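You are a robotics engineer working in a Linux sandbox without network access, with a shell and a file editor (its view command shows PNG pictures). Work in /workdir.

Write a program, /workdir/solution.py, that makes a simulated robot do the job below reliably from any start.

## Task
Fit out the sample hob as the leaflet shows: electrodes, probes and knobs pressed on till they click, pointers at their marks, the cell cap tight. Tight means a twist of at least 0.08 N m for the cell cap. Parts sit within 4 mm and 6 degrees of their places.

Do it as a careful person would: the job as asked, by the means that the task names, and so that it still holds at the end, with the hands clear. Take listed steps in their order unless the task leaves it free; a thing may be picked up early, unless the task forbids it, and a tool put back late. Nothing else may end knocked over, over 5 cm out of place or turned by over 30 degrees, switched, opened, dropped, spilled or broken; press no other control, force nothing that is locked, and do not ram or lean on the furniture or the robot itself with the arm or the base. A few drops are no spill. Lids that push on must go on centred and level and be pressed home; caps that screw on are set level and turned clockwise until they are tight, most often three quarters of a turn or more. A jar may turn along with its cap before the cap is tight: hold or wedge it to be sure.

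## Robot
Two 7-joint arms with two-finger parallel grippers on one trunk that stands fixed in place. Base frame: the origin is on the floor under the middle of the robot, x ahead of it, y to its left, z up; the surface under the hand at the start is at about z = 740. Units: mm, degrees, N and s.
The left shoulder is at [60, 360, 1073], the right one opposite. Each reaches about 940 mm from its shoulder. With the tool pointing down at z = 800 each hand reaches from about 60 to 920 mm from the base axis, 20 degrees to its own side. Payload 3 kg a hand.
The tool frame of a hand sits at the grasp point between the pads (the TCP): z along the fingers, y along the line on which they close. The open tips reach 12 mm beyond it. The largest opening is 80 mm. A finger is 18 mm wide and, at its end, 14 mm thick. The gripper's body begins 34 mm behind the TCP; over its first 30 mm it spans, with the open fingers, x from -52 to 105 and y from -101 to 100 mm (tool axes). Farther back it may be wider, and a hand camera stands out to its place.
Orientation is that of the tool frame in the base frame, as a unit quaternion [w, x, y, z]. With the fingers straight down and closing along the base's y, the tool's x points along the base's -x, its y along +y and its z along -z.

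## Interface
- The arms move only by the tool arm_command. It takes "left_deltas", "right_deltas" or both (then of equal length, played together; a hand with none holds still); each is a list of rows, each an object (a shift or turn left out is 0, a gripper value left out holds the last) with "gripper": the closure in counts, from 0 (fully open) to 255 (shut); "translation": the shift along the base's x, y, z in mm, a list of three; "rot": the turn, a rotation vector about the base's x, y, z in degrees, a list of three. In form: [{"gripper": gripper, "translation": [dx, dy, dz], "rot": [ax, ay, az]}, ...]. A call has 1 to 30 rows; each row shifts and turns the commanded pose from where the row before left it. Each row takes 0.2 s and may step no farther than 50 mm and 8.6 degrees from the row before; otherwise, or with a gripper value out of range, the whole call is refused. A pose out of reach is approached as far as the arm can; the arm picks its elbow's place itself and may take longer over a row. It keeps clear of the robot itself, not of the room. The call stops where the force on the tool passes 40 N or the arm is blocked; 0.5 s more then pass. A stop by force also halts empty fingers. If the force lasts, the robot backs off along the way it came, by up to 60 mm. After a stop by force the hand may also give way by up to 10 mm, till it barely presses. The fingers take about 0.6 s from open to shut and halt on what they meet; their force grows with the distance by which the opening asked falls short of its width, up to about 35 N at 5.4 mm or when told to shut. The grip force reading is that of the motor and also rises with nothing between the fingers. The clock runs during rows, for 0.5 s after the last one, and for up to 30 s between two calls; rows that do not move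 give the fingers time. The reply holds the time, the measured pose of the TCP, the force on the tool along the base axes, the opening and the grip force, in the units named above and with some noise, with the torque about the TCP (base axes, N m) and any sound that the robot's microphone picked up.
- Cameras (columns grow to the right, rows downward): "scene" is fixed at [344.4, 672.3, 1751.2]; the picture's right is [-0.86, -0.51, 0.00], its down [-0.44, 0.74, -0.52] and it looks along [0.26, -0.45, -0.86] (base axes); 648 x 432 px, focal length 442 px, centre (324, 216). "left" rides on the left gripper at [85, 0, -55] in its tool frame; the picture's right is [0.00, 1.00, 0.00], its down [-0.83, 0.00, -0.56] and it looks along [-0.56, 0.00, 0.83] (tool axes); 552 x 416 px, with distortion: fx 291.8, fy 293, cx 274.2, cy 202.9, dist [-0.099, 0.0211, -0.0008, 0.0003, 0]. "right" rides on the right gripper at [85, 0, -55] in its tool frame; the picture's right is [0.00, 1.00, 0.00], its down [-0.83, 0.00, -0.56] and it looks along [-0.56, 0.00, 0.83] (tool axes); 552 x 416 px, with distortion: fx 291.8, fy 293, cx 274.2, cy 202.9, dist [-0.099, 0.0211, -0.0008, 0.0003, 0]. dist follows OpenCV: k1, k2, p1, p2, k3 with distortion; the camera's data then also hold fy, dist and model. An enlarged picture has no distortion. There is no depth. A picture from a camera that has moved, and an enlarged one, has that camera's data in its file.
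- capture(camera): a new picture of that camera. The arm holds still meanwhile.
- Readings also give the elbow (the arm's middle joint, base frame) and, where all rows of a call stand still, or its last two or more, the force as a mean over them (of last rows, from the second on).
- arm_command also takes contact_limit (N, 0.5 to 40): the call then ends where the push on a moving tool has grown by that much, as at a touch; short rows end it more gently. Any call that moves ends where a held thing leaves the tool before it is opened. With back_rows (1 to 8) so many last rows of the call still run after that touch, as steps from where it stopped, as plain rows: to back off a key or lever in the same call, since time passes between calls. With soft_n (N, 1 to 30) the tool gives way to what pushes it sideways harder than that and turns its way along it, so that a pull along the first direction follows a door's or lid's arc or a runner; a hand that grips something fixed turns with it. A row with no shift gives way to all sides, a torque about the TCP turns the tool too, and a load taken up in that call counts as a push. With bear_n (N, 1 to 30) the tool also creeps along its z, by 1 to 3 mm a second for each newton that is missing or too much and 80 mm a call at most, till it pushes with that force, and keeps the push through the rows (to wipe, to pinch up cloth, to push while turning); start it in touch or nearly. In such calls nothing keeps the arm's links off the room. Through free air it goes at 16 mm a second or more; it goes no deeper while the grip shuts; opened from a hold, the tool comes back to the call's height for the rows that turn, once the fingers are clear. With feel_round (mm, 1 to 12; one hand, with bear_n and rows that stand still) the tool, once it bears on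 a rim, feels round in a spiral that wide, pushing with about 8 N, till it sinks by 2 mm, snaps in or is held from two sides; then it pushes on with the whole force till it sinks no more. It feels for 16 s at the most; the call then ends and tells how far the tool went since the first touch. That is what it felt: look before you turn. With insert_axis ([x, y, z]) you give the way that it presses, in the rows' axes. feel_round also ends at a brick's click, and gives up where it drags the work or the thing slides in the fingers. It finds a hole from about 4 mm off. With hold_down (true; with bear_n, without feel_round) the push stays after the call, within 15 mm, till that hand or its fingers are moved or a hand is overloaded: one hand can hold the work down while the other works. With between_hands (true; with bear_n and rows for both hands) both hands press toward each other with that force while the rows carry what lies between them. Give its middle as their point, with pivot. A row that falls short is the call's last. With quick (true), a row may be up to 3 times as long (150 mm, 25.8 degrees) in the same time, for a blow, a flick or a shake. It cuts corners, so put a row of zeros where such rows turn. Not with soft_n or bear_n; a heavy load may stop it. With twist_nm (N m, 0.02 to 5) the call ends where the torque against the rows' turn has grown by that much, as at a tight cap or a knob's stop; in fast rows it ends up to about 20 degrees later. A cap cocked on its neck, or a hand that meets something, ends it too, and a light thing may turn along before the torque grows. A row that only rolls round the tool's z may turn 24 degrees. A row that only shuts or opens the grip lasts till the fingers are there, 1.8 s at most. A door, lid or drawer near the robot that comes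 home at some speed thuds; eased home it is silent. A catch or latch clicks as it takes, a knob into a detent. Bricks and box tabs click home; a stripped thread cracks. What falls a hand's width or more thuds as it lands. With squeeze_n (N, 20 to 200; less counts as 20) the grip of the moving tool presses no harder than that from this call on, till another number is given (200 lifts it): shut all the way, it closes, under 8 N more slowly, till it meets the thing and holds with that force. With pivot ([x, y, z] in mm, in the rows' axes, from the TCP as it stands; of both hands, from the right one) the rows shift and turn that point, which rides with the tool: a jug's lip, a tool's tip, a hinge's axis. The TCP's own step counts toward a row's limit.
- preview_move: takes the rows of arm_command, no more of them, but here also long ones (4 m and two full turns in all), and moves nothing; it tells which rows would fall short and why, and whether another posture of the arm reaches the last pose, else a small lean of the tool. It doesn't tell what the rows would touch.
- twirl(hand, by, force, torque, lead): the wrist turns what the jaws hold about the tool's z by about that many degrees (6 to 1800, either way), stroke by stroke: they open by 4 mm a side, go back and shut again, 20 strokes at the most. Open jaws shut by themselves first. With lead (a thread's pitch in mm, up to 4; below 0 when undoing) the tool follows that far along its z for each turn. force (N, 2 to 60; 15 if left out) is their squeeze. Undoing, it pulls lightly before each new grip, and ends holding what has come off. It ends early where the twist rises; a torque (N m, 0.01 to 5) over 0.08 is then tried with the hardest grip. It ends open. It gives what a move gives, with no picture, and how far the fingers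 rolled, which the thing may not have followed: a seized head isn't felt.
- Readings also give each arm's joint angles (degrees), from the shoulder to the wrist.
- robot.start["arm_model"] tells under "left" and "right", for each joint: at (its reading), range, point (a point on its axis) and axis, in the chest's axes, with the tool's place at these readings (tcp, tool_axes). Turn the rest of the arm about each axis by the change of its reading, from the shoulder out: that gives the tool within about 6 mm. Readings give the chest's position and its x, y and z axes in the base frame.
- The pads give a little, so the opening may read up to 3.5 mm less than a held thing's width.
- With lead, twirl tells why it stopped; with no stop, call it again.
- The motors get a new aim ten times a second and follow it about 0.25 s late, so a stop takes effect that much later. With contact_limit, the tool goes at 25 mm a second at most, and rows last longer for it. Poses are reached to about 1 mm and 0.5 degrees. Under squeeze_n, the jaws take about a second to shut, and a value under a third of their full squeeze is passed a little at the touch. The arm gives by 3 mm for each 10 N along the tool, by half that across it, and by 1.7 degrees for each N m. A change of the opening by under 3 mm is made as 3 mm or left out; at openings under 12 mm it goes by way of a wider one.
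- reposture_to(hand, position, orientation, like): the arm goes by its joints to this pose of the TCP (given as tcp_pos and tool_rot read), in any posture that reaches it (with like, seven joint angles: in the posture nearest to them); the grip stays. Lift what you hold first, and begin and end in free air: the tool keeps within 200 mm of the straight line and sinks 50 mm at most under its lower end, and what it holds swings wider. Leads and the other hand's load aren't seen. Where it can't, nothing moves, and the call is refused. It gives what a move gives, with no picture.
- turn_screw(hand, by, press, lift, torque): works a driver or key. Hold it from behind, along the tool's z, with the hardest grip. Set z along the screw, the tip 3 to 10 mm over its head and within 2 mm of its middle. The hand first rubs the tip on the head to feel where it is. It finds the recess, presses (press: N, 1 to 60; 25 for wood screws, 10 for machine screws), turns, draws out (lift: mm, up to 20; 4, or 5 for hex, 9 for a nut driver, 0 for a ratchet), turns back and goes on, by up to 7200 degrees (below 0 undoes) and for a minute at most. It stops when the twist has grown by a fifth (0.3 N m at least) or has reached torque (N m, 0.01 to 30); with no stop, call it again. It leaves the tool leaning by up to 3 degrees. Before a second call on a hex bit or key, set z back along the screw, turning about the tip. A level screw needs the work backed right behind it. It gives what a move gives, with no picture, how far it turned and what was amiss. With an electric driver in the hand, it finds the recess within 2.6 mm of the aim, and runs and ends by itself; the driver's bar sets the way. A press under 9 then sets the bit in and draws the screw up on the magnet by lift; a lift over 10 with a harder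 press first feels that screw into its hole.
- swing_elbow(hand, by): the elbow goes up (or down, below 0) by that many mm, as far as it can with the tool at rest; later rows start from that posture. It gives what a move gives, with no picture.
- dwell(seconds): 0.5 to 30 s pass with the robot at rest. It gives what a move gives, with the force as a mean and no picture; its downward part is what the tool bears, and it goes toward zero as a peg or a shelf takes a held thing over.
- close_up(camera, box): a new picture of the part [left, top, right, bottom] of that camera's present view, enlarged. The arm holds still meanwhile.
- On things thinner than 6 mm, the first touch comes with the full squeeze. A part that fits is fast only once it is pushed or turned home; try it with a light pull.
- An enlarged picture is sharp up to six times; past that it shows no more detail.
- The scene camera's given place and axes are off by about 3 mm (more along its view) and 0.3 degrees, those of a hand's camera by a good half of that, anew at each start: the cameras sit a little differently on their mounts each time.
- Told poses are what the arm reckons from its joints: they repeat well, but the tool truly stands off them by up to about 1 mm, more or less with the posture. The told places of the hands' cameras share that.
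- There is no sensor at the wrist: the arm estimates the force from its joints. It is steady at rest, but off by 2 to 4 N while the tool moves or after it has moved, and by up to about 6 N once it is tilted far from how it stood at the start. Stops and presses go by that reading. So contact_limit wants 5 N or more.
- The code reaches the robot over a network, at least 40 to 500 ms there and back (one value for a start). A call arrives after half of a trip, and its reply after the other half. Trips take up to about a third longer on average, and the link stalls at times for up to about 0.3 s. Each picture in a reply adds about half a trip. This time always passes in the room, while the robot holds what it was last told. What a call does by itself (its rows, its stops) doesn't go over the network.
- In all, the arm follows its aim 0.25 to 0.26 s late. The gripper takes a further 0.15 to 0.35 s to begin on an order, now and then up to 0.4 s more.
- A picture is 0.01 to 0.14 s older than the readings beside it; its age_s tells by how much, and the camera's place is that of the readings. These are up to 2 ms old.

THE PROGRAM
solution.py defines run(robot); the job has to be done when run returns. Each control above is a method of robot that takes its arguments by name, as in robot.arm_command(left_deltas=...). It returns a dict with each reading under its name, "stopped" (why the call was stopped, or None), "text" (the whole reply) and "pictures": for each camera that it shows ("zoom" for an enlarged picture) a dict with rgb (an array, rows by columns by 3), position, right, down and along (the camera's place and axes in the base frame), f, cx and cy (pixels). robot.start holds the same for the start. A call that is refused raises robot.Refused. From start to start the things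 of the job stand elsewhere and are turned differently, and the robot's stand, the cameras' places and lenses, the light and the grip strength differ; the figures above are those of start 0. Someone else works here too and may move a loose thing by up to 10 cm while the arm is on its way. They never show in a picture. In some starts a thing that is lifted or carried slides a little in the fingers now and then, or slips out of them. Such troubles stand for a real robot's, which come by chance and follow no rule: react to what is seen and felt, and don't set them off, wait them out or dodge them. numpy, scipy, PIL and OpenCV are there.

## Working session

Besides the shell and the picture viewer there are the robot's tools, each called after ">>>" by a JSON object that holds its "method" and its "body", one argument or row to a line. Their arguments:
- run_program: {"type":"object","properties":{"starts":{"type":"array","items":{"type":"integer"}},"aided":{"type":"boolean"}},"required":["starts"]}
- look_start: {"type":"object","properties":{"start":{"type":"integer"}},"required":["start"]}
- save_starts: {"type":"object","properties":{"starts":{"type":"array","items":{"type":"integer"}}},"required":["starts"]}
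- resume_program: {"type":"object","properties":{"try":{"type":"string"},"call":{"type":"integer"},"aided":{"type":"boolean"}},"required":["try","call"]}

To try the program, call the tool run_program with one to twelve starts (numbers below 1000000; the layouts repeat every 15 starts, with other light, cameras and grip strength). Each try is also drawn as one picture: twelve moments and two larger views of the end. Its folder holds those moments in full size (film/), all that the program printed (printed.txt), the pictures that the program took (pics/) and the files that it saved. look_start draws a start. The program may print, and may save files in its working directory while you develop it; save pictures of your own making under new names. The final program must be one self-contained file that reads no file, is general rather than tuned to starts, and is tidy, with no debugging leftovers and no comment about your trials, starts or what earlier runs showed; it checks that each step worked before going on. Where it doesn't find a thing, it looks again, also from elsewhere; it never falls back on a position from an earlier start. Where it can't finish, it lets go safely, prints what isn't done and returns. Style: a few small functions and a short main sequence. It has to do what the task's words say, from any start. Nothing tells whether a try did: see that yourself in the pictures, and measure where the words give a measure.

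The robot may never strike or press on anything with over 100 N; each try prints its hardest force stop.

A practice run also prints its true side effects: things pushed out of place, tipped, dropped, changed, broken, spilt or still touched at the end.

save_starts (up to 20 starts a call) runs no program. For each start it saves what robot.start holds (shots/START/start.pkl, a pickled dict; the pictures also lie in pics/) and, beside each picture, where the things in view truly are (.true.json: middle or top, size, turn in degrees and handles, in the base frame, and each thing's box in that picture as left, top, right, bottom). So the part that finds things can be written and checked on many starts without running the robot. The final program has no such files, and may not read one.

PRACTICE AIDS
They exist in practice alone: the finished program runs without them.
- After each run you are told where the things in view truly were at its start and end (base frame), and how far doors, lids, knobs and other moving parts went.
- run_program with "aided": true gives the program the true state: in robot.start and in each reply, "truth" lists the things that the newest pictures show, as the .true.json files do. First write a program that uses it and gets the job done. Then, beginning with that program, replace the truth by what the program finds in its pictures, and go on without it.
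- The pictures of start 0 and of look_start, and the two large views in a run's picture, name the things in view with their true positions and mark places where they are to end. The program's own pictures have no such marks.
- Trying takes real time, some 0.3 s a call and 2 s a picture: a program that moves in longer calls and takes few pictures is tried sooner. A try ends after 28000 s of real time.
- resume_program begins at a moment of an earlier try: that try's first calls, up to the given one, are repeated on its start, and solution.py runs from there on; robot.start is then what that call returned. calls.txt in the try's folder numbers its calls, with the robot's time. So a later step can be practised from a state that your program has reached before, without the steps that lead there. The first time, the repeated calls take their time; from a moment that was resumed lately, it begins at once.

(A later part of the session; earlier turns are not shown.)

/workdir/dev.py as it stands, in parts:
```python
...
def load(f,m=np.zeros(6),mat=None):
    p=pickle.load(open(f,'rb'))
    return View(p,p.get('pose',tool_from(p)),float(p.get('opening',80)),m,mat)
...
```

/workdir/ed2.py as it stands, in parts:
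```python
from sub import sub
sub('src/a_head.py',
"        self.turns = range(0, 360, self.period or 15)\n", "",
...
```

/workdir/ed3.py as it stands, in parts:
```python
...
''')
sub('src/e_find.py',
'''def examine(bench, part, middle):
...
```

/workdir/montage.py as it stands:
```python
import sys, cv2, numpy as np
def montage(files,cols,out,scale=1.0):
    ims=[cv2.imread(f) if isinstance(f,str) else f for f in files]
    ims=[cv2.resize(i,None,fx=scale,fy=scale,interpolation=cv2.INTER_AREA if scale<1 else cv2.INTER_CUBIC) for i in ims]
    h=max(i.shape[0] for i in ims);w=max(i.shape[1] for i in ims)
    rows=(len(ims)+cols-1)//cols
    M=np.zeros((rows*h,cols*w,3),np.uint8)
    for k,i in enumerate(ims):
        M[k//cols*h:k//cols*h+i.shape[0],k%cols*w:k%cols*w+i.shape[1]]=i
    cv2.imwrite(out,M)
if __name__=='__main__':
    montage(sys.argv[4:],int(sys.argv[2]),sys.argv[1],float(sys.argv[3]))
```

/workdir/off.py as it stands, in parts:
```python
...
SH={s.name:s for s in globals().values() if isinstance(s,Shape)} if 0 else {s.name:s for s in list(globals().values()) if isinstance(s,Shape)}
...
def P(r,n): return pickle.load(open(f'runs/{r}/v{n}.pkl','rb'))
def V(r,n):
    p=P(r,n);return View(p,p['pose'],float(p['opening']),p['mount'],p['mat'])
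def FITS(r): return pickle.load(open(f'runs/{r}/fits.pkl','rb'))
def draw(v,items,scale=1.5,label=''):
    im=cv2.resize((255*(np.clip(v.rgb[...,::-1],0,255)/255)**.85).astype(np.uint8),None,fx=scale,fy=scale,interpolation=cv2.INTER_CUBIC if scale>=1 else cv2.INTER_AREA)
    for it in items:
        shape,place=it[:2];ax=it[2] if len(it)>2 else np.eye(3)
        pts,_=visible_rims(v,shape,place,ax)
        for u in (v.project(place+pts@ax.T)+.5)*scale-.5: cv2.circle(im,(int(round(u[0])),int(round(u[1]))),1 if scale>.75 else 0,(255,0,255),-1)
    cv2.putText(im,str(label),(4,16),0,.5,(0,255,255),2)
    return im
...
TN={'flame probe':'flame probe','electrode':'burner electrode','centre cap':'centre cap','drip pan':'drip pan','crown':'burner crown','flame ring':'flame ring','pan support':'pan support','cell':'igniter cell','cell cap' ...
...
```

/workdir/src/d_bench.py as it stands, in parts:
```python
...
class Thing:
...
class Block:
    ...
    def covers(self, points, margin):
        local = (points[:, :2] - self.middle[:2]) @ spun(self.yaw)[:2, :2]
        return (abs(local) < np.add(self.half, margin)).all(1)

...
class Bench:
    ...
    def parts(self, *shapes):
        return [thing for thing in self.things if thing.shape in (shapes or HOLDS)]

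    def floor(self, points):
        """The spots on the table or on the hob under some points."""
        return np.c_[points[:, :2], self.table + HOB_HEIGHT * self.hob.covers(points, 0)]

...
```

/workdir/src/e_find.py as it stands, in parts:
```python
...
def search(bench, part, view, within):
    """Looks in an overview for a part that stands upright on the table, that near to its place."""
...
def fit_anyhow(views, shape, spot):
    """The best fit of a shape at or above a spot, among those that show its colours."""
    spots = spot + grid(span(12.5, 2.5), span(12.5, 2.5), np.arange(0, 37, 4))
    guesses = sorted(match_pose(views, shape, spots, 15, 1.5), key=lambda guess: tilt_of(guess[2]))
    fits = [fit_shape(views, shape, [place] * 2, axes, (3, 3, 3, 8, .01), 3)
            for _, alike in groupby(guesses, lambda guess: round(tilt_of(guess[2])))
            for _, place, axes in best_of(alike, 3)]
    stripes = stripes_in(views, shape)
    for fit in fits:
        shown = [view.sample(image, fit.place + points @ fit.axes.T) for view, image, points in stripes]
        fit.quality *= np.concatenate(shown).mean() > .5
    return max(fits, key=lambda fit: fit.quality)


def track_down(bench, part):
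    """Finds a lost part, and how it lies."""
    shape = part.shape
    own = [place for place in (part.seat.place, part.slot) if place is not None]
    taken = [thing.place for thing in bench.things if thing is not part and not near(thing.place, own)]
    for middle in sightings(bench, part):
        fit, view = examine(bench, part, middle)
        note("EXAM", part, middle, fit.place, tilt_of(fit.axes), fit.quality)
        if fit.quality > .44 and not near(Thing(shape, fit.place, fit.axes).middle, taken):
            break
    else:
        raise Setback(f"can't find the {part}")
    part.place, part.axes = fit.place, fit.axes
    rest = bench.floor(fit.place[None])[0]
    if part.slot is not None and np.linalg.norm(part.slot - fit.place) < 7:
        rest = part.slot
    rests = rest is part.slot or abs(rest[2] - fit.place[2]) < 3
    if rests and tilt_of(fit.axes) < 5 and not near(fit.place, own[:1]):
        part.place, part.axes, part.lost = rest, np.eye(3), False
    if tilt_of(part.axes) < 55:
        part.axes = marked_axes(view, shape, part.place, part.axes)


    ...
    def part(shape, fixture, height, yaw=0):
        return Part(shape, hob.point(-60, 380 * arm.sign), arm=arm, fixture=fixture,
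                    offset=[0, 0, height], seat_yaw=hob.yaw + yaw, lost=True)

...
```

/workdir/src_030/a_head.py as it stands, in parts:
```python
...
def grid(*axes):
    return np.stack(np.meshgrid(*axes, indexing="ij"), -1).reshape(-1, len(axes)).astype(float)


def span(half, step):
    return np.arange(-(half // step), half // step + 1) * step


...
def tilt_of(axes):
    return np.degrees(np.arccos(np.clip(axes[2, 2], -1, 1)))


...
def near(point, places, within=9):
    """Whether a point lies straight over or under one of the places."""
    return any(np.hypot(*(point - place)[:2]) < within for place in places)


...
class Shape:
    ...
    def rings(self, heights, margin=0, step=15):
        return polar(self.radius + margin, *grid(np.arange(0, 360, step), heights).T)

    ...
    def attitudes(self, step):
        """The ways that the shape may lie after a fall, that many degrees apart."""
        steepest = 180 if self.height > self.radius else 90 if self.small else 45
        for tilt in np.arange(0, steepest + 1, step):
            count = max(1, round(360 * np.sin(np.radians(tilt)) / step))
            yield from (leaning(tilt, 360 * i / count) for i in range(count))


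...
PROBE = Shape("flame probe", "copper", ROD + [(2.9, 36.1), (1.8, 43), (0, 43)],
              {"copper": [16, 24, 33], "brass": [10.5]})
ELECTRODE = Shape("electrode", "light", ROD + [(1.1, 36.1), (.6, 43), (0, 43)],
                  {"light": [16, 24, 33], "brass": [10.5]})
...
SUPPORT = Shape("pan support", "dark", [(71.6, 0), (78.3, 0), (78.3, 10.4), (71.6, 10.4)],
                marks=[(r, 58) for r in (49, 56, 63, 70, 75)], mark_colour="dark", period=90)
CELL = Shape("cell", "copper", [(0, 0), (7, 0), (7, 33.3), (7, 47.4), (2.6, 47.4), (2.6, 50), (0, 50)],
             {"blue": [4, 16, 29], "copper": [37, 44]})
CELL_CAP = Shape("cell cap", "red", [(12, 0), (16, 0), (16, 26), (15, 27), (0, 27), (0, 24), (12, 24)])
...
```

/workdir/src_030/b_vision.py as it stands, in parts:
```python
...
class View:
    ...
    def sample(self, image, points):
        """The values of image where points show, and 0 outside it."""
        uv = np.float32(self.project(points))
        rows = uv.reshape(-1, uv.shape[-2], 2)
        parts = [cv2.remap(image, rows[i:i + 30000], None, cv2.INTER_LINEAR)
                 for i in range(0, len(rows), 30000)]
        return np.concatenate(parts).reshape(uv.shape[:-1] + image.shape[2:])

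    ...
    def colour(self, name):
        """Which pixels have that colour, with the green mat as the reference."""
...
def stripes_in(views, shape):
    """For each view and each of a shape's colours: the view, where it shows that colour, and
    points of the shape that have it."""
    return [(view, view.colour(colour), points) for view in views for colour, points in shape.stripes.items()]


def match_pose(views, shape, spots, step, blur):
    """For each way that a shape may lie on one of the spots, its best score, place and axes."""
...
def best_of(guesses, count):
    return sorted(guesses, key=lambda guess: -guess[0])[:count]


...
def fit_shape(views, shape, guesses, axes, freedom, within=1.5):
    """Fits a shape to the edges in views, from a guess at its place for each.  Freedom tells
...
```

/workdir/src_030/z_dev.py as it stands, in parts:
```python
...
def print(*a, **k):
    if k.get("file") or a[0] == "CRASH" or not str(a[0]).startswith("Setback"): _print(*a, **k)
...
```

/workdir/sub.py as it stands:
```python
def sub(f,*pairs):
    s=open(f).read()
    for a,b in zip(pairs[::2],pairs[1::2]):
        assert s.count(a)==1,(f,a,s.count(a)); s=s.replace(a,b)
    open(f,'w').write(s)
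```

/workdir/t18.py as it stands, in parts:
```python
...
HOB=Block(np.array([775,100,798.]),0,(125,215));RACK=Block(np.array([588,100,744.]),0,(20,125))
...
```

```bash
cd /workdir && cat off.py && echo ------- && cat t20.py && echo ------- && cat t23.py && echo ------ && cat rep.py && echo ----- && cat build.sh && cat src/z_dev.py && ls
```

```text
import pickle,numpy as np,cv2,json,glob,time,sys
exec(''.join(open(f).read() for f in sorted(glob.glob('src/[a-f]_*.py'))))
from montage import montage
np.set_printoptions(precision=1,suppress=True,linewidth=200)
SH={s.name:s for s in globals().values() if isinstance(s,Shape)} if 0 else {s.name:s for s in list(globals().values()) if isinstance(s,Shape)}
def note(*a): print(*[round(float(x),2) if isinstance(x,(float,np.floating)) else x for x in a])
def P(r,n): return pickle.load(open(f'runs/{r}/v{n}.pkl','rb'))
def V(r,n):
    p=P(r,n);return View(p,p['pose'],float(p['opening']),p['mount'],p['mat'])
def FITS(r): return pickle.load(open(f'runs/{r}/fits.pkl','rb'))
def draw(v,items,scale=1.5,label=''):
    im=cv2.resize((255*(np.clip(v.rgb[...,::-1],0,255)/255)**.85).astype(np.uint8),None,fx=scale,fy=scale,interpolation=cv2.INTER_CUBIC if scale>=1 else cv2.INTER_AREA)
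    for it in items:
        shape,place=it[:2];ax=it[2] if len(it)>2 else np.eye(3)
        pts,_=visible_rims(v,shape,place,ax)
        for u in (v.project(place+pts@ax.T)+.5)*scale-.5: cv2.circle(im,(int(round(u[0])),int(round(u[1]))),1 if scale>.75 else 0,(255,0,255),-1)
    cv2.putText(im,str(label),(4,16),0,.5,(0,255,255),2)
    return im
class FakeArm:
    side='x'
    def __init__(s,v): s.v=v;s.pose=v.pose;s.opening=v.opening
    def look(s,*a): return s.v
    def reading(s,n): return 0
TN={'flame probe':'flame probe','electrode':'burner electrode','centre cap':'centre cap','drip pan':'drip pan','crown':'burner crown','flame ring':'flame ring','pan support':'pan support','cell':'igniter cell','cell cap':'cell cap','knob seal':'knob seal','knob':'pointer knob'}
def HT(s): return 58 if s is SUPPORT else s.height
def truth_near(p,shape,at):
    T=[t for t in p['truth'] or [] if t['name']==TN[shape.name]]
    if not T: return None
    t=min(T,key=lambda t:np.linalg.norm(np.array(t['centre'])-at))
    return t if np.linalg.norm(np.array(t['centre'])-at)<45 else None
def held_cases(runs):
    import re
    for r in runs:
        F=FITS(r);first=False
        for l in open(f'runs/{r}/log.txt'):
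            if ' PLAN ' in l: first=True
            m=re.match(r'\d+s c\d+ p(\d+) HELD (.*?) \((\w+) hand\) \[(.*?)\] \[(.*?)\]',l)
            if m and first:
                first=False;n=int(m[1]);f=[f for f in F if n in f['views']][-1];p=P(r,n);T=axes_of(p['pose'])
                d=np.array(m[4].split(),float);w=np.array(m[5].split(),float)
                place=f['place']-T@d;axes=rotation(T@w).T@f['axes'];sh=SH[m[2]]
                yield r,n,sh,m[3],p,place,axes,d,w,f['q']
-------
from off import *
import re
def share(views, shape, place, axes):
    out = []
    for colour, heights in shape.stripes.items():
        pts = place + shape.rings(heights, .4 * (shape.bore - shape.radius), 45) @ axes.T
        out.append([v.sample(v.colour(colour), pts).mean() for v in views])
    return np.array(out)
rows = []
for r in sorted(glob.glob('runs/02[2-7]_start*')):
    r = r[5:]
    try: F = FITS(r)
    except Exception: continue
    L = open(f'runs/{r}/log.txt').read().split('\n')
    for l in L:
        m = re.match(r"\d+s c\d+ p(\d+) EXAM \w+ hand's (.*?) \[(.*?)\] \[(.*?)\] (\S+) (\S+)", l)
        if not m: continue
        n, sh, q = int(m[1]), SH[m[2]], float(m[6])
        if q < .38: continue
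        f = max([f for f in F if f['views'] == [n - 1, n]], key=lambda f: f['q'])
        mid = Thing(sh, f['place'], f['axes']).middle
        p = P(r, n)
        T = [np.linalg.norm(np.array(t['centre']) - mid) for t in p['truth'] or [] if t['name'] == TN[sh.name]]
        if sh is SUPPORT: T = [x - 20 for x in T]
        s = share([V(r, n - 1), V(r, n)], sh, f['place'], f['axes'])
        rows.append((sh.name, 'T' if T and min(T) < 5 else 'F' if T else '?', round(q, 2), round(float(s.mean(1).min()), 2), round(float(s.mean()), 2), r[1:3] + '.' + r[9:] + ':' + str(n), mid.round().astype(int).tolist(), round(tilt_of(f['axes']))))
pickle.dump(rows, open('t20.pkl', 'wb'))
for name in sorted({r[0] for r in rows}):
    T = [r for r in rows if r[0] == name and r[1] == 'T']
    print(name, 'true n', len(T), 'q', sorted(r[2] for r in T)[:5], 'min-colour', sorted(r[3] for r in T)[:5], 'mean', sorted(r[4] for r in T)[:5])
    O = sorted([r for r in rows if r[0] == name and r[1] != 'T' and r[2] > .42], key=lambda r: -r[3])
    for r in O[:7]: print('   ', *r[1:])
    print('    ...', len(O))
-------
from off import *
import t18
class A(Arm):
    def __init__(s, side): s.side, s.sign = side, 1 if side == 'left' else -1; s.shoulder = np.array([60, 360 * s.sign, 1073])
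arm = A('right'); B = np.array([810, -22, 797.7])
b = Bench([], t18.HOB, t18.RACK, [Thing(s, np.array(q, float)) for s, q in t18.FIX])
b.things += [Thing(PAN, B), Thing(CROWN, B + [0, 0, 5]), Thing(CENTRE_CAP, B + [0, 0, 22]), Thing(PROBE, B + [-21.5, 0, 2]), Thing(ELECTRODE, B + [21.5, 0, 2])]
ring = Thing(RING, np.array([701.7, -419.9, 739.7])); pose = np.array([691.5, -458.1, 757.5, 165, 0, 0])
relief = b.relief(); goal = Thing(RING, B + [0, 0, 24])
for shift in ([0, 0, 0], [1.4, .1, -.8], [1.2, -.3, -1.1], [0, 0, -1.5], [0, 1, 0], [0, -1, 0], [0,-1,-1.2]):
    load = Load(arm, ring, pose); load.place = load.place + shift; out = []
    for yaw in range(0, 360, 15):
        p = raised(load.pose_for(goal.place, spun(yaw)), 4)
        if arm.reaches(p):
            pts = arm.points(p, 17); bad = pts[pts[:, 2] < relief(pts, 1) + .3]
            out.append((yaw, round(arm.stretch(p)), pose_cost(arm, p, 17, relief), ((bad[0] - B).round(1).tolist() if len(bad) else '')))
    print(shift, len(out), sorted(out, key=lambda o: o[2])[:2], sum(np.isfinite(o[2]) for o in out))
------
import sys,re,glob
for d in sorted(glob.glob(f'runs/{sys.argv[1]}_*'),key=lambda d:int(d.split('start')[1])):
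    print('==',d[5:])
    for l in open(d+'/log.txt'):
        if re.search(r'SETBACK|LOST|FELL|UNSURE|AWK|GAVE|ROOM|UNTW|Error|Setback|FOUND|UNDONE|! (?!heard: snap|stopped: the twist|stopped in row)',l):
            l=re.sub(r"(left|right) hand's ",lambda m:m[1][0]+'.',l);l=re.sub(r'\s+',' ',l).replace('[ ','[').replace(' ]',']');l=re.sub(r'^\d+s ','',l)
            l=re.sub(r'; the commanded.*|\(the readings.*','',l);print('  ',l[:140])
-----
#!/bin/bash
cd /workdir
if [ "$1" = final ]; then cat src/[a-f]_*.py | grep -v '^ *note(' > solution.py
elif [ -n "$1" ]; then (cat src/[a-f]_*.py; sed "/^#EXP/r $1" src/z_dev.py) > solution.py
else cat src/[a-f]_*.py src/z_dev.py > solution.py; fi
python -m py_compile solution.py && wc -l solution.py


import pickle, re, traceback
np.set_printoptions(precision=1, suppress=True, linewidth=200)
LOG = open("log.txt", "w"); CALLS = open("moves.txt", "w"); STATE = {"n": 0, "reply": None}
def note(*a):
    t = STATE.get("t", 0)
    print(f"{t:.0f}s c{STATE.get('c',0)} p{STATE['n']}", *[round(float(x), 2) if isinstance(x, (float, np.floating)) else x for x in a], file=LOG, flush=True)
class Spy:
    def __init__(s, robot): s.r = robot; s.start = robot.start; s.Refused = robot.Refused
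    def __getattr__(s, name):
        def call(**k):
            r = getattr(s.r, name)(**k); STATE["reply"] = r; STATE["t"] = r.get("time_s", STATE.get("t", 0)); STATE["c"] = STATE.get("c", 0) + 1
            side = k.get("hand") or ("left" if "left_deltas" in k else "right")
            if "time_s" in r and name not in ("capture", "close_up"): print(STATE["c"], round(r["time_s"]), name[:7], side, len(k.get(side + "_deltas", [])), k.get("contact_limit", ""), *[np.array(r[f"{side}_{x}"]) for x in ("tcp_pos", "wrist_force", "opening", "gripper_force")], np.round(r[side + "_joint angles"]).astype(int), "STOP" if r["stopped"] else "", file=CALLS, flush=True)
            for l in r["text"].split("\n") if "time_s" in r else ():
                if l.strip() and not re.match(r"(time_s|left_|right_|chest|left joints|right joints)", l) and "as much as was asked" not in l and "stops so far" not in l and "it sank and bears" not in l and "since the first touch" not in l: note("  !", l[:200])
            return r
        return call
_init = View.__init__
def _view(s, picture, pose, opening, mount, mat=None):
    _init(s, picture, pose, opening, mount, mat); STATE["n"] += 1; s.n = STATE["n"]
    pickle.dump(dict(picture, pose=pose, opening=opening, mount=mount, mat=s.mat, truth=STATE["reply"].get("truth")), open(f"v{s.n}.pkl", "wb"))
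View.__init__ = _view
_fit = fit_shape
FITS = []
def fit_shape(views, shape, place, axes, freedom, *a, **k):
    f = _fit(views, shape, place, axes, freedom, *a, **k)
    FITS.append(dict(views=[v.n for v in views], shape=shape.name, guess=np.mean(place,0), freedom=freedom, place=f.place, axes=f.axes, mount=f.mount, q=f.quality))
    pickle.dump(FITS, open("fits.pkl", "wb"))
    if shape.name in ("burner", "neck", "shaft") and freedom[2] == 0: note("FIT", shape.name, f.place, f.mount.round(2).tolist(), f.quality)
    return f
_print = print
def print(*a, **k):
    if k.get("file") or a[0] == "CRASH" or not str(a[0]).startswith("Setback"): _print(*a, **k)
#EXP
_run = run
def run(robot):
    spy = Spy(robot)
    if "truth" in robot.start: spy.close_up(camera="scene", box=[0, 0, 30, 20])
    try: _run(spy)
    except Exception: note(traceback.format_exc()); print("CRASH")
    finally:
        if "truth" in robot.start:
            for box in ([0, 0, 648, 432],):
                note("END", [(t["name"], t["centre"], t["yaw"], t["tilt"]) for t in STATE["reply"].get("truth", [])])
__pycache__
build.sh
cl.py
dev.py
ed1.py
ed2.py
ed3.py
exp1.py
lg.py
lib0.py
lib1.py
m.png
m1.py
m2.png
m2.py
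m3.png
m3.py
m4.py
m5.py
m6.py
m7.py
meas.py
mock.py
montage.py
o0.txt
o1.txt
off.py
opt.py
pics
prof.py
rep.py
res.sh
runs
shots
show.py
sol_keep.py
solution.py
src
src_016
src_019
src_027
src_030
start0
sub.py
t1.py
t10.py
t11.py
t12.py
t13.py
t14.py
t15.py
t16.py
t17.py
t18.py
t19.py
t2.py
t20.pkl
t20.py
t21.py
t22.py
t23.py
t24.py
t25.py
t3.py
t4.py
t5.py
t6.py
t9.py
tab.py
x_drop.py
x_rods.py
x_slip.py
```

```bash
cd /workdir && grep -n "EXAM" runs/030_start72/log.txt | head -8; cat > t26.py <<'EOF'
from off import *
import re
r='030_start72'
for l in open(f'runs/{r}/log.txt'):
    m = re.match(r"\d+s c\d+ p(\d+) EXAM \w+ hand's (.*?) \[(.*?)\] \[(.*?)\] (\S+) (\S+)", l)
    if not m: continue
    n, sh = int(m[1]), SH[m[2]]
    if n > 25: break
    mid = np.array(m[3].split(), float)
    import t18
    spot = np.r_[mid[:2], 739.7 + 58 * t18.HOB.covers(mid[None], 0)[0]]
    t=time.time(); f = fit_anyhow([V(r, n-1), V(r, n)], sh, spot)
    print(n, sh.name, mid, '->', f.place, round(tilt_of(f.axes)), round(f.quality, 2), 'was', m[4], m[5], m[6], round(time.time()-t,1))
EOF
python t26.py 2>&1 | tail; cat t18.py | head -20
```

```text
17:100s c46 p14 EXAM left hand's cell [588.5 101.2 764.5] [588.  100.7 791.8] 178.71 0.18
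18:130s c52 p17 EXAM left hand's cell [781.  212.2 820.1] [788.7 221.4 837.7] 178.93 0.45
23:181s c67 p19 EXAM left hand's cell [786.7 223.3 822.5] [804.  200.2 809.5] 43.77 0.08
24:212s c73 p22 EXAM left hand's cell [585.7  97.3 764.5] [593.6  95.7 823.9] 167.34 0.42
25:233s c77 p24 EXAM left hand's cell [789.7 -13.7 820.1] [798.3 -21.  840. ] 166.23 0.38
26:254s c81 p26 EXAM left hand's cell [591.7 151.3 762.1] [594.4 149.7 801.8] 165.13 0.37
27:285s c87 p29 EXAM left hand's cell [580.   64.  746.4] [589.1  50.  792.2] 177.06 0.2
28:312s c93 p32 EXAM left hand's cell [589.  310.  762.1] [593.3 320.3 802.7] 177.62 0.07
14 cell [588.5 101.2 764.5] -> [588.2 100.  745.2] 1 0.0 was 588.  100.7 791.8 178.71 0.18 12.2
17 cell [781.  212.2 820.1] -> [792.7 223.1 806.9] 3 0.0 was 788.7 221.4 837.7 178.93 0.45 13.3
19 cell [786.7 223.3 822.5] -> [797.6 216.5 802.2] 4 0.0 was 804.  200.2 809.5 43.77 0.08 13.6
22 cell [585.7  97.3 764.5] -> [587.4 100.2 758. ] 3 0.0 was 593.6  95.7 823.9 167.34 0.42 13.1
24 cell [789.7 -13.7 820.1] -> [789.4 -21.2 797.9] 2 0.0 was 798.3 -21.  840.  166.23 0.38 13.1
# wide-search test set: overview pictures of runs with injected drops
from off import *
import re
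HOB=Block(np.array([775,100,798.]),0,(125,215));RACK=Block(np.array([588,100,744.]),0,(20,125))
FIX=[(NECK,(685,100,798)),(SHAFT,(685,175,798)),(SHAFT,(685,25,798)),(BURNER,(810,222,798)),(BURNER,(810,-22,798)),(CELL_HOLDER,(588,100,744))]+[(ROD_HOLDER,(588,y,744)) for y in (5,50,150,195)]
def bench_from(p,c,shape):
    b=Bench([],HOB,RACK,[Thing(s,np.array(q,float)) for s,q in FIX])
    for t in p['truth']:
        s=[k for k,x in TN.items() if x==t['name']]
        if s and np.linalg.norm(t['centre']-c)>2 and t['tilt']<5: b.things.append(Thing(SH[s[0]],np.array(t['centre'])-[0,0,HT(SH[s[0]])/2]))
    for y in (5,50,150,195):
        if abs(y-c[1])>70 and not any(t.shape.slender and abs(t.place[1]-y)<3 for t in b.things): b.things.append(Thing(PROBE,np.array([588,y,746.])))
    return b
def wide_cases():
    import t13
    for run,n,sh,c,tilt,near in t13.cases(): yield run,n,SH[sh.name],c,tilt
    for run,ns,sh,c,tilt in [('025_start2',[23],ELECTRODE,(637,207,745),91),('025_start6',[19],PROBE,(614,181,746),91),('025_start5',[20],ELECTRODE,(682,201,804),91),('026_start2',[23],ELECTRODE,(623,205,746),91),('026_start2',[28,37],ELECTRODE,(690,279,804),91),('026_start4',[20],PROBE,(619,168,748),81),('026_start7',[20],ELECTRODE,(705,206,804),91),('026_start3',[23],ELECTRODE,(712,202,804),91),('026_start6',range(19,52),PROBE,(636,160,758),50),('026_start5',range(20,24),ELECTRODE,None,91)]:
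        for n in ns:
            p=P(run,n)
            if 'dist' in p:
```

```bash
cd /workdir && cat > t27.py <<'EOF'
from off import *
import re
rows = []
for r in sorted(glob.glob('runs/02[2-9]_start*')):
    r = r[5:]
    try: F = FITS(r)
    except Exception: continue
    L = open(f'runs/{r}/log.txt').read().split('\n')
    for l in L:
        m = re.match(r"\d+s c\d+ p(\d+) EXAM \w+ hand's (.*?) \[(.*?)\] \[(.*?)\] (\S+) (\S+)", l)
        if not m: continue
        n, sh = int(m[1]), SH[m[2]]
        fs = [f for f in F if f['views'] == [n - 1, n]]
        if not fs or max(f['q'] for f in fs) < .28: continue
        p = P(r, n)
        if not p['truth']: continue
        st = stripes_in([V(r, n - 1), V(r, n)], sh)
        best = None
        for f in fs:
            if f['q'] < .28: continue
            c = np.concatenate([v.sample(im, f['place'] + pts @ f['axes'].T) for v, im, pts in st]).mean()
            if c > .5 and (best is None or f['q'] > best[0]['q']): best = f, c
        if best is None: continue
        f, c = best
        mid = Thing(sh, f['place'], f['axes']).middle
        T = [np.linalg.norm(np.array(t['centre']) - mid) for t in p['truth'] or [] if t['name'] == TN[sh.name]]
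        if sh is SUPPORT: T = [x - 20 for x in T]
        rows.append((sh.name, 'T' if T and min(T) < 5 else 'F' if T else '?', round(f['q'], 2), round(float(c), 2), r[1:3] + '.' + r[9:] + ':' + str(n), mid.round().astype(int).tolist(), round(tilt_of(f['axes']))))
pickle.dump(rows, open('t27.pkl', 'wb'))
for name in sorted({r[0] for r in rows}):
    T = [r for r in rows if r[0] == name and r[1] == 'T']
    print(name, 'true n', len(T), 'q', sorted(r[2] for r in T)[:6], 'colour', sorted(r[3] for r in T)[:5])
    O = sorted([r for r in rows if r[0] == name and r[1] != 'T'], key=lambda r: -r[2])
    for r in O[:8]: print('   ', *r[1:])
    print('    ...', len(O))
EOF
timeout 550 python t27.py 2>&1 | tail -90
```

```text
cell true n 15 q [np.float64(0.52), np.float64(0.64), np.float64(0.68), np.float64(0.7), np.float64(0.7), np.float64(0.7)] colour [0.85, 0.85, 0.86, 0.88, 0.9]
    ... 0
cell cap true n 0 q [] colour []
    ? 0.7 1.0 29.8:83 [879, 359, 753] 0
    ? 0.7 1.0 29.8:87 [879, 359, 753] 0
    ? 0.69 1.0 29.8:79 [879, 359, 753] 0
    ? 0.68 1.0 27.2:155 [944, 456, 754] 0
    ? 0.68 0.99 29.6:137 [949, 454, 754] 0
    ? 0.66 1.0 29.3:104 [686, 101, 819] 0
    ? 0.65 0.98 27.7:152 [940, 454, 753] 0
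    ? 0.62 1.0 25.1:92 [889, 384, 754] 0
    ... 10
centre cap true n 12 q [np.float64(0.55), np.float64(0.55), np.float64(0.56), np.float64(0.56), np.float64(0.6), np.float64(0.63)] colour [0.94, 0.94, 0.94, 1.0, 1.0]
    F 0.3 0.88 27.5:69 [722, -466, 758] 102
    ... 1
crown true n 9 q [np.float64(0.75), np.float64(0.83), np.float64(0.85), np.float64(0.88), np.float64(0.89), np.float64(0.89)] colour [0.94, 0.96, 1.0, 1.0, 1.0]
    ... 0
drip pan true n 6 q [np.float64(0.55), np.float64(0.61), np.float64(0.73), np.float64(0.76), np.float64(0.76), np.float64(0.76)] colour [1.0, 1.0, 1.0, 1.0, 1.0]
    F 0.32 0.56 27.3:88 [675, 392, 830] 43
    F 0.28 0.62 27.7:54 [691, 343, 825] 45
    ... 2
electrode true n 71 q [np.float64(0.51), np.float64(0.53), np.float64(0.56), np.float64(0.57), np.float64(0.62), np.float64(0.62)] colour [0.83, 0.85, 0.85, 0.85, 0.86]
    F 0.73 0.75 27.3:75 [589, 6, 768] 0
    F 0.72 0.6 26.5:34 [673, 192, 814] 0
    F 0.68 0.96 29.3:39 [683, -85, 804] 90
    F 0.66 0.75 29.5:59 [589, 4, 768] 1
    F 0.64 0.92 26.3:42 [597, -42, 746] 91
    F 0.63 0.85 27.5:42 [580, 22, 754] 107
    F 0.62 0.99 29.3:37 [562, 3, 749] 102
    F 0.61 0.9 27.5:40 [580, 22, 754] 107
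    ... 59
flame probe true n 44 q [np.float64(0.29), np.float64(0.32), np.float64(0.52), np.float64(0.53), np.float64(0.56), np.float64(0.58)] colour [0.52, 0.53, 0.62, 0.68, 0.74]
    F 0.76 0.66 26.6:63 [587, 50, 768] 0
    F 0.75 0.81 27.7:31 [736, 0, 804] 91
    F 0.72 0.62 26.6:140 [587, 50, 767] 0
    F 0.7 0.95 29.6:48 [683, -87, 805] 91
    F 0.69 0.92 27.7:33 [684, -88, 804] 91
    F 0.69 0.87 29.7:48 [682, -86, 804] 91
    F 0.69 0.92 29.7:55 [681, -84, 804] 91
    F 0.68 0.9 29.7:53 [681, -85, 804] 91
    ... 36
flame ring true n 4 q [np.float64(0.92), np.float64(0.92), np.float64(0.93), np.float64(0.93)] colour [0.83, 0.84, 0.92, 1.0]
    ... 0
knob true n 6 q [np.float64(0.6), np.float64(0.78), np.float64(0.82), np.float64(0.85), np.float64(0.86), np.float64(0.88)] colour [0.81, 0.85, 0.88, 0.94, 0.94]
    F 0.88 0.88 27.6:155 [587, -220, 752] 0
    F 0.84 0.75 27.6:153 [553, -48, 758] 85
    F 0.82 0.88 27.7:180 [626, -141, 753] 0
    F 0.8 0.81 29.3:128 [613, -121, 752] 0
    F 0.8 0.87 29.5:131 [538, -27, 752] 0
    F 0.79 0.88 29.6:159 [662, -4, 814] 11
    F 0.79 0.88 29.8:104 [626, -79, 752] 0
    F 0.73 0.81 27.3:163 [610, -123, 752] 0
    ... 8
knob seal true n 3 q [np.float64(0.73), np.float64(0.79), np.float64(0.8)] colour [1.0, 1.0, 1.0]
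    ... 0
pan support true n 9 q [np.float64(0.56), np.float64(0.57), np.float64(0.67), np.float64(0.81), np.float64(0.82), np.float64(0.82)] colour [0.81, 0.81, 0.81, 0.84, 0.86]
    ... 0
```

```bash
cd /workdir && cat > t28.py <<'EOF'
from off import *
r='030_start72'
views=[V(r,13),V(r,14)]
shape=CELL; spot=np.array([588.5,101.2,739.7])
spots = spot + grid(span(12.5, 2.5), span(12.5, 2.5), np.arange(0, 37, 4))
guesses = sorted(match_pose(views, shape, spots, 15, 1.5), key=lambda guess: tilt_of(guess[2]))
st=stripes_in(views,shape)
for _, alike in groupby(guesses, lambda guess: round(tilt_of(guess[2]))):
    for s, place, axes in best_of(alike, 2):
        f=fit_shape(views, shape, [place] * 2, axes, (3, 3, 3, 8, .01), 3)
        print(round(tilt_of(axes)), '%.1e'%s, f.place, round(tilt_of(f.axes)), round(f.quality,2), [round(float(v.sample(im, f.place + pts @ f.axes.T).mean()),2) for v,im,pts in st])
ims=[draw(v,[(CELL,np.array([588.2,100,745.2]))],1.2) for v in views]
cv2.imwrite('m.png',np.hstack(ims))
EOF
python t28.py; sed -n 8,18p runs/030_start72/log.txt | cut -c1-170
```

```text
0 5.8e-03 [588.2 100.  745.2] 1 0.5 [0.0, 0.88, 0.46, 0.65]
15 2.2e-03 [587.9  95.4 744.4] 7 0.42 [0.0, 0.81, 0.5, 0.68]
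15 2.0e-03 [587.6  94.5 746. ] 8 0.43 [0.0, 0.83, 0.54, 0.62]
30 8.9e-04 [586.9  86.6 741.7] 23 0.29 [0.0, 0.62, 0.67, 0.37]
30 4.5e-04 [589.4 120.3 754.1] 26 0.3 [0.0, 0.75, 0.25, 0.5]
45 2.4e-04 [588.5 129.3 774.2] 44 0.18 [0.0, 0.62, 0.33, 0.31]
45 1.5e-04 [594.1 132.8 758.3] 48 0.21 [0.0, 0.5, 0.33, 0.69]
60 1.7e-04 [592.4 130.1 773.5] 58 0.23 [0.0, 0.5, 0.33, 0.44]
60 1.6e-04 [589.9 131.1 783. ] 64 0.16 [0.0, 0.38, 0.21, 0.04]
75 2.7e-04 [591.3 137.6 769.5] 71 0.23 [0.0, 0.68, 0.31, 0.57]
75 2.4e-04 [580.  137.6 774.1] 76 0.19 [0.0, 0.54, 0.12, 0.69]
90 1.8e-04 [579.2 137.5 784.6] 93 0.2 [0.0, 0.29, 0.16, 0.67]
90 1.6e-04 [601.  136.3 784.6] 89 0.21 [0.0, 0.51, 0.12, 0.72]
105 2.1e-04 [589.5 132.5 785.4] 101 0.23 [0.0, 0.31, 0.33, 0.74]
105 1.1e-04 [594.5 132.1 785.7] 104 0.16 [0.0, 0.5, 0.5, 0.5]
120 3.1e-04 [591.2 129.3 798.6] 114 0.25 [0.0, 0.37, 0.33, 0.83]
120 1.8e-04 [585.2 136.7 805.5] 119 0.19 [0.0, 0.8, 0.21, 0.62]
135 1.1e-04 [590.6 123.8 812.1] 135 0.42 [0.0, 0.56, 0.0, 0.75]
135 5.7e-05 [597.3  84.9 824.4] 149 0.19 [0.0, 0.65, 0.0, 0.69]
150 3.8e-04 [589.4 115.8 797.8] 157 0.27 [0.0, 0.42, 0.33, 0.0]
150 2.0e-04 [593.7  82.6 824.5] 156 0.19 [0.0, 0.62, 0.0, 0.86]
165 5.2e-04 [595.3  95.  830.1] 168 0.4 [0.0, 0.81, 0.0, 0.75]
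165 4.1e-04 [597.2  97.9 823.3] 164 0.36 [0.0, 1.0, 0.0, 0.62]
180 5.8e-04 [588.  100.7 791.8] 179 0.51 [0.0, 0.39, 0.33, 0.0]
68s c27 p10 FIT burner [808.7 222.  797.5] [0.0, 0.0, 0.0, 0.0, 0.0, 0.0] 0.65
68s c27 p10 FIT burner [810.  222.1 797.5] [0.33, 0.82, 0.08, 0.01, -0.03, 0.18] 0.69
70s c29 p11 FIT shaft [685.3 175.6 797.5] [0.0, 0.0, 0.0, 0.0, 0.0, 0.0] 0.84
70s c29 p11 FIT neck [685.3 100.1 797.5] [0.0, 0.0, 0.0, 0.0, 0.0, 0.0] 0.69
73s c31 p12 LOC left hand's cell [-0.3 -0.8 -0. ] 0.55
73s c31 p12 PLAN left hand's cell [588.3 100.4 744. ] 0.0 [588.3 100.4 796.    0.    0.    0. ] 26 left
80s c35 p12   ! stopped in row 2 (left hand): the held thing left the tool; the commanded pose is now the measured one
80s c35 p12 SETBACK left hand's cell cap left hand's cell stopped in row 2 (left hand): the held thing left the tool; the commanded pose is now the measured one
81s c36 p12 FELL left hand's cell [588.5 101.2 764.2]
100s c46 p14 EXAM left hand's cell [588.5 101.2 764.5] [588.  100.7 791.8] 178.71 0.18
130s c52 p17 EXAM left hand's cell [781.  212.2 820.1] [788.7 221.4 837.7] 178.93 0.45
```

View /workdir/m.png

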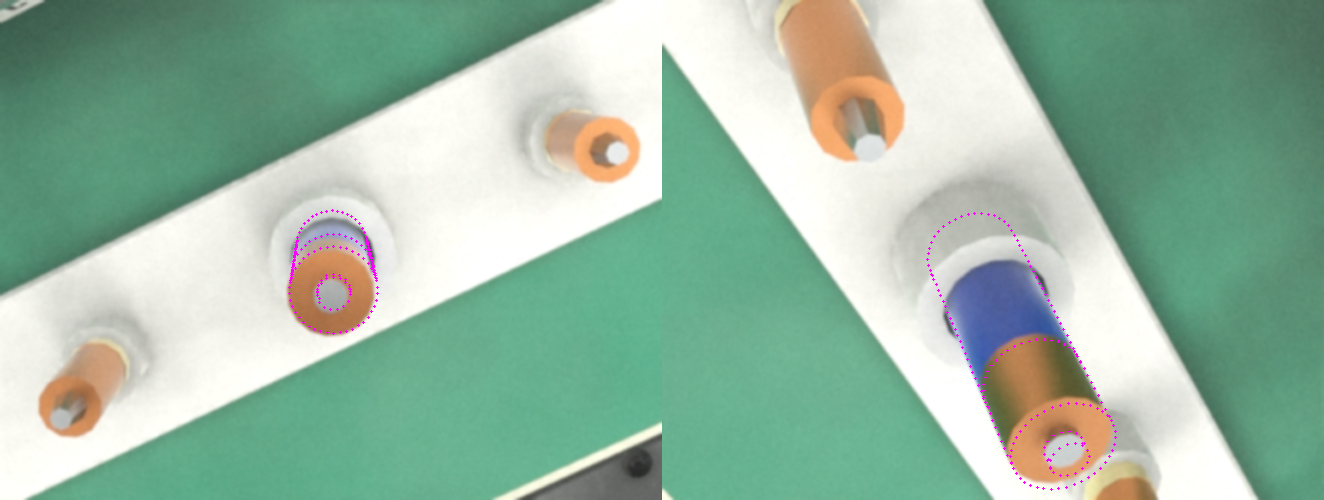

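```bash
cd /workdir && cat > t29.py <<'EOF'
from off import *
import re
rows = []
for r in sorted(glob.glob('runs/02[2-9]_start*'))+['runs/030_start72']:
    r = r[5:]
    try: F = FITS(r)
    except Exception: continue
    for l in open(f'runs/{r}/log.txt').read().split('\n'):
        m = re.match(r"\d+s c\d+ p(\d+) EXAM \w+ hand's (.*?) \[(.*?)\] \[(.*?)\] (\S+) (\S+)", l)
        if not m: continue
        n, sh = int(m[1]), SH[m[2]]
        fs = [f for f in F if f['views'] == [n - 1, n] and f['q'] > .35]
        if not fs: continue
        p = P(r, n)
        st = stripes_in([V(r, n - 1), V(r, n)], sh)
        for f in fs:
            s = np.concatenate([v.sample(im, f['place'] + pts @ f['axes'].T) for v, im, pts in st]).reshape(2, -1)
            mid = Thing(sh, f['place'], f['axes']).middle
            T = [(np.linalg.norm(np.array(t['centre']) - mid) - 20 * (sh is SUPPORT), abs(t['tilt'] - tilt_of(f['axes']))) for t in p['truth'] or [] if t['name'] == TN[sh.name]]
            kind = '?' if not T else 'T' if min(T)[0] < 4 and min(T)[1] < 12 else 'N' if min(T)[0] < 25 else 'F'
            rows.append((sh.name, kind, round(float(f['q']), 2), round(float(s.mean()), 2), round(float(s.max(0).mean()), 2), r[1:3] + '.' + r[9:] + ':' + str(n), mid.round().astype(int).tolist(), round(tilt_of(f['axes']))))
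pickle.dump(rows, open('t29.pkl', 'wb'))
EOF
timeout 560 python t29.py; cat > t30.py <<'EOF'
import pickle
rows=pickle.load(open('t29.pkl','rb'))
for name in ('cell','flame probe','electrode'):
    R=[r for r in rows if r[0]==name]
    ex={}
    for r in R: ex.setdefault(r[5],[]).append(r)
    print(name,len(ex))
    for label,ok in (('mean>.5',lambda r:r[3]>.5),('max>.55',lambda r:r[4]>.55),('max>.6',lambda r:r[4]>.6),('max>.7',lambda r:r[4]>.7)):
        out={}
        for k,rs in ex.items():
            good=[r for r in rs if ok(r) and r[2]>.44]
            has=any(r[1]=='T' for r in rs)
            b=max(good,key=lambda r:r[2]) if good else None
            out.setdefault(('hasT' if has else 'noT')+'->'+(b[1] if b else '-'),[]).append(b or rs[0])
        print('  ',label,{k:len(v) for k,v in sorted(out.items())})
        if label=='max>.6':
            for k in out:
                if k not in('hasT->T','noT->-'):
                    for r in sorted(out[k],key=lambda r:r[2])[:6]: print('        ',k,*r[2:])
EOF
python t30.py
```

```text
cell 82
   mean>.5 {'hasT->T': 15, 'noT->-': 67}
   max>.55 {'hasT->T': 15, 'noT->-': 65, 'noT->?': 2}
   max>.6 {'hasT->T': 15, 'noT->-': 66, 'noT->?': 1}
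         noT->? 0.5 0.45 0.63 30.72:14 [588, 100, 770] 1
   max>.7 {'hasT->T': 15, 'noT->-': 67}
flame probe 87
   mean>.5 {'hasT->N': 1, 'hasT->T': 41, 'noT->-': 25, 'noT->F': 20}
   max>.55 {'hasT->N': 1, 'hasT->T': 41, 'noT->-': 20, 'noT->F': 25}
   max>.6 {'hasT->N': 1, 'hasT->T': 41, 'noT->-': 21, 'noT->F': 24}
         noT->F 0.45 0.9 1.0 27.6:40 [568, 63, 751] 90
         noT->F 0.46 0.61 0.72 29.4:67 [789, -20, 816] 170
         noT->F 0.48 0.47 0.73 29.4:49 [789, -20, 825] 172
         noT->F 0.48 0.51 0.72 29.7:30 [792, -21, 821] 169
         noT->F 0.5 0.46 0.72 27.4:53 [789, -20, 824] 172
         noT->F 0.51 0.38 0.66 27.7:28 [792, -21, 823] 11
         hasT->N 0.53 0.74 0.75 29.4:40 [788, 224, 824] 177
   max>.7 {'hasT->N': 1, 'hasT->T': 41, 'noT->-': 23, 'noT->F': 22}
electrode 126
   mean>.5 {'hasT->T': 71, 'noT->-': 29, 'noT->?': 4, 'noT->F': 21, 'noT->N': 1}
   max>.55 {'hasT->T': 71, 'noT->-': 29, 'noT->?': 4, 'noT->F': 21, 'noT->N': 1}
   max>.6 {'hasT->T': 71, 'noT->-': 29, 'noT->?': 4, 'noT->F': 21, 'noT->N': 1}
         noT->F 0.45 0.55 0.75 26.3:34 [598, 12, 800] 5
         noT->F 0.47 0.52 0.66 26.2:49 [686, 24, 815] 0
         noT->F 0.47 0.6 0.73 26.5:24 [685, 25, 814] 4
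         noT->F 0.48 0.56 0.75 26.3:32 [596, 11, 799] 6
         noT->F 0.49 0.55 0.71 26.5:29 [671, 32, 815] 0
         noT->F 0.49 0.57 0.75 29.3:34 [597, 11, 801] 5
         noT->N 0.46 0.8 0.84 27.5:19 [699, 203, 821] 91
         noT->? 0.53 0.97 1.0 30.72:77 [682, 285, 803] 90
         noT->? 0.6 0.98 1.0 30.72:75 [612, 196, 751] 111
         noT->? 0.64 0.94 1.0 30.72:85 [556, 172, 748] 82
         noT->? 0.68 0.97 1.0 30.72:87 [682, 286, 804] 90
   max>.7 {'hasT->T': 71, 'noT->-': 31, 'noT->?': 4, 'noT->F': 19, 'noT->N': 1}
```

```bash
cd /workdir && cat sub.py && cat > ed4.py <<'EOF'
from sub import sub
sub('src/a_head.py',
'''        steepest = 180 if self.height > self.radius else 90 if self.small else 45
''','''        steepest = 135 if self.slender else 180 if self.height > self.radius else 90 if self.small else 45
''',
'{"blue": [4, 16, 29], "copper": [37, 44]}','{"blue": [19, 29], "copper": [37, 44]}')
sub('src/e_find.py',
'''        fit.quality *= np.concatenate(shown).mean() > .5
''','''        fit.quality *= np.concatenate(shown).reshape(len(views), -1).max(0).mean() > .7
''',
'''    taken = [thing.place for thing in bench.things if thing is not part and not near(thing.place, own)]
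''','''    sockets = [rod.seat for rod in bench.parts(PROBE, ELECTRODE)]
    lookalikes = [thing.place for thing in bench.things + sockets if thing is not part and
                  thing.shape.radius > shape.radius / 2 and not near(thing.place, own)]
''',
'''        if fit.quality > .44 and not near(Thing(shape, fit.place, fit.axes).middle, taken):
''','''        sure = fit.quality > (.44 if shape.small else .38)
        if sure and not near(Thing(shape, fit.place, fit.axes).middle, lookalikes):
''')
EOF
python ed4.py && python t26.py | head -3
cat > t31.py <<'EOF'
from off import *
import re, t18
rows=pickle.load(open('t29.pkl','rb'))
seen={}
for r in rows:
    if r[1]=='T' and (r[0]=='cell' or r[0] in('flame probe','electrode') and r[7]<30): seen[r[5]]=r
print(len(seen))
for k,r in list(seen.items()):
    a,b=k.split(':');run='0'+a.split('.')[0]+'_start'+a.split('.')[1];n=int(b)
    l=[l for l in open(f'runs/{run}/log.txt') if f' p{n} EXAM' in l][0]
    mid=np.array(re.search(r'\[(.*?)\]',l)[1].split(),float)
    spot=np.r_[mid[:2], 739.7 + 58 * t18.HOB.covers(mid[None], 0)[0]];sh=SH[r[0]]
    f=fit_anyhow([V(run,n-1),V(run,n)],sh,spot)
    print(k,r[0],r[6],r[7],r[2],'->',(Thing(sh,f.place,f.axes).middle-r[6]).round(),round(tilt_of(f.axes)),round(f.quality,2),flush=True)
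EOF
timeout 520 python t31.py
```

```text
def sub(f,*pairs):
    s=open(f).read()
    for a,b in zip(pairs[::2],pairs[1::2]):
        assert s.count(a)==1,(f,a,s.count(a)); s=s.replace(a,b)
    open(f,'w').write(s)
14 cell [588.5 101.2 764.5] -> [589.  106.2 747.1] 7 0.46 was 588.  100.7 791.8 178.71 0.18 11.8
17 cell [781.  212.2 820.1] -> [792.7 223.1 806.9] 3 0.0 was 788.7 221.4 837.7 178.93 0.45 12.0
19 cell [786.7 223.3 822.5] -> [797.6 216.5 802.2] 4 0.0 was 804.  200.2 809.5 43.77 0.08 11.9
17
27.4:44 flame probe [790, 224, 822] 3 0.52 -> [-1. -1. -4.] 5 0.51
27.6:118 cell [635, 132, 748] 90 0.68 -> [-0. -0. -0.] 90 0.7
27.6:120 cell [684, 289, 805] 91 0.69 -> [-0.  0.  0.] 90 0.75
27.6:122 cell [682, 285, 808] 96 0.41 -> [ 0. -2. -3.] 90 0.78
27.7:105 cell [570, 65, 751] 92 0.49 -> [-0. -0. -0.] 90 0.53
29.4:40 flame probe [788, 223, 823] 1 0.52 -> [ 0.  0. -0.] 1 0.52
29.6:117 cell [619, 135, 748] 91 0.72 -> [ 0.  0. -0.] 91 0.73
29.6:119 cell [678, 278, 805] 90 0.77 -> [0. 0. 0.] 90 0.78
29.6:126 cell [622, 136, 749] 96 0.64 -> [ 0. -0.  0.] 96 0.63
29.6:128 cell [681, 281, 806] 91 0.67 -> [-1.  0. -0.] 90 0.78
29.7:140 cell [619, 55, 748] 94 0.65 -> [-0. -0. -1.] 91 0.7
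29.7:142 cell [681, 277, 804] 88 0.76 -> [-0. -1. -0.] 87 0.78
29.7:144 cell [681, 281, 804] 89 0.69 -> [-0.  0.  0.] 88 0.69
29.7:151 cell [631, 136, 746] 89 0.76 -> [0. 0. 0.] 90 0.76
29.7:157 cell [638, 151, 749] 96 0.47 -> [-0.  1. -2.] 90 0.68
29.7:159 cell [682, 289, 804] 91 0.75 -> [-1.  0.  0.] 90 0.78
29.7:161 cell [681, 281, 805] 91 0.69 -> [ 0. -0. -0.] 91 0.69
```

```bash
cd /workdir && python t28.py | head -4
```

```text
0 6.4e-03 [588.3  99.9 745.1] 1 0.49 [0.0, 0.88, 0.45, 0.65]
15 2.5e-03 [589.  106.2 747.1] 7 0.46 [0.0, 0.88, 0.6, 0.62]
15 2.3e-03 [592.7  98.7 737.1] 8 0.36 [0.0, 0.66, 0.75, 0.31]
30 7.6e-04 [586.9  86.6 741.7] 23 0.29 [0.0, 0.62, 0.5, 0.37]
```

```bash
cd /workdir && cat > t32.py <<'EOF'
from off import *
r='030_start72'
for v in [V(r,13),V(r,14)]:
    print([(z,round(float(v.sample(v.colour('blue'),np.array([588.3,100,744.5])+CELL.rings([z],-2.8,45)).mean()),2)) for z in range(2,34,2)])
EOF
python t32.py
```

```text
[(2, 0.0), (4, 0.0), (6, 0.0), (8, 0.0), (10, 0.0), (12, 0.0), (14, 0.0), (16, 0.0), (18, 0.0), (20, 0.0), (22, 0.0), (24, 0.0), (26, 0.0), (28, 0.0), (30, 0.0), (32, 0.0)]
[(2, 0.25), (4, 0.38), (6, 0.46), (8, 0.5), (10, 0.75), (12, 1.0), (14, 1.0), (16, 1.0), (18, 1.0), (20, 0.88), (22, 0.62), (24, 0.62), (26, 0.5), (28, 0.34), (30, 0.0), (32, 0.0)]
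```

```bash
cd /workdir && python - <<'EOF'
from sub import sub
sub('src/a_head.py','"blue": [19, 29]','"blue": [12, 19]')
sub('src/e_find.py','''    rest = bench.floor(fit.place[None])[0]
    if part.slot is not None and np.linalg.norm(part.slot - fit.place) < 7:
        rest = part.slot
    rests = rest is part.slot or abs(rest[2] - fit.place[2]) < 3
    if rests and tilt_of(fit.axes) < 5 and not near(fit.place, own[:1]):
        part.place, part.axes, part.lost = rest, np.eye(3), False
''','''    floor, tilt = bench.floor(fit.place[None])[0], tilt_of(fit.axes)
    if part.slot is not None and np.linalg.norm(part.slot - fit.place) < 9 and tilt < 12:
        part.place, part.axes, part.lost = part.slot, np.eye(3), False
    elif abs(floor[2] - fit.place[2]) < 3 and tilt < 5 and not near(fit.place, own[:1]):
        part.place, part.axes, part.lost = floor, np.eye(3), False
''')
EOF
python t26.py | head -3; timeout 400 python t31.py
```

```text
14 cell [588.5 101.2 764.5] -> [588.2 100.  745.2] 1 0.5 was 588.  100.7 791.8 178.71 0.18 11.5
17 cell [781.  212.2 820.1] -> [792.7 223.1 806.9] 3 0.0 was 788.7 221.4 837.7 178.93 0.45 11.3
19 cell [786.7 223.3 822.5] -> [797.6 216.5 802.2] 4 0.0 was 804.  200.2 809.5 43.77 0.08 11.3
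17
27.4:44 flame probe [790, 224, 822] 3 0.52 -> [-1. -1. -4.] 5 0.51
27.6:118 cell [635, 132, 748] 90 0.68 -> [-0. -0. -0.] 90 0.7
27.6:120 cell [684, 289, 805] 91 0.69 -> [-0.  0.  0.] 90 0.75
27.6:122 cell [682, 285, 808] 96 0.41 -> [ 0. -2. -3.] 90 0.78
27.7:105 cell [570, 65, 751] 92 0.49 -> [-0. -0. -0.] 90 0.53
29.4:40 flame probe [788, 223, 823] 1 0.52 -> [ 0.  0. -0.] 1 0.52
29.6:117 cell [619, 135, 748] 91 0.72 -> [ 0.  0. -0.] 91 0.72
29.6:119 cell [678, 278, 805] 90 0.77 -> [0. 1. 0.] 90 0.72
29.6:126 cell [622, 136, 749] 96 0.64 -> [ 0. -0.  0.] 96 0.63
29.6:128 cell [681, 281, 806] 91 0.67 -> [-1.  0. -0.] 90 0.78
29.7:140 cell [619, 55, 748] 94 0.65 -> [-0. -0. -1.] 91 0.7
29.7:142 cell [681, 277, 804] 88 0.76 -> [-0. -1. -0.] 87 0.78
29.7:144 cell [681, 281, 804] 89 0.69 -> [-0.  0.  0.] 88 0.69
29.7:151 cell [631, 136, 746] 89 0.76 -> [0. 0. 0.] 90 0.77
29.7:157 cell [638, 151, 749] 96 0.47 -> [-0.  1. -2.] 90 0.68
29.7:159 cell [682, 289, 804] 91 0.75 -> [-1.  0.  0.] 90 0.78
29.7:161 cell [681, 281, 805] 91 0.69 -> [ 0. -0. -0.] 91 0.69
```

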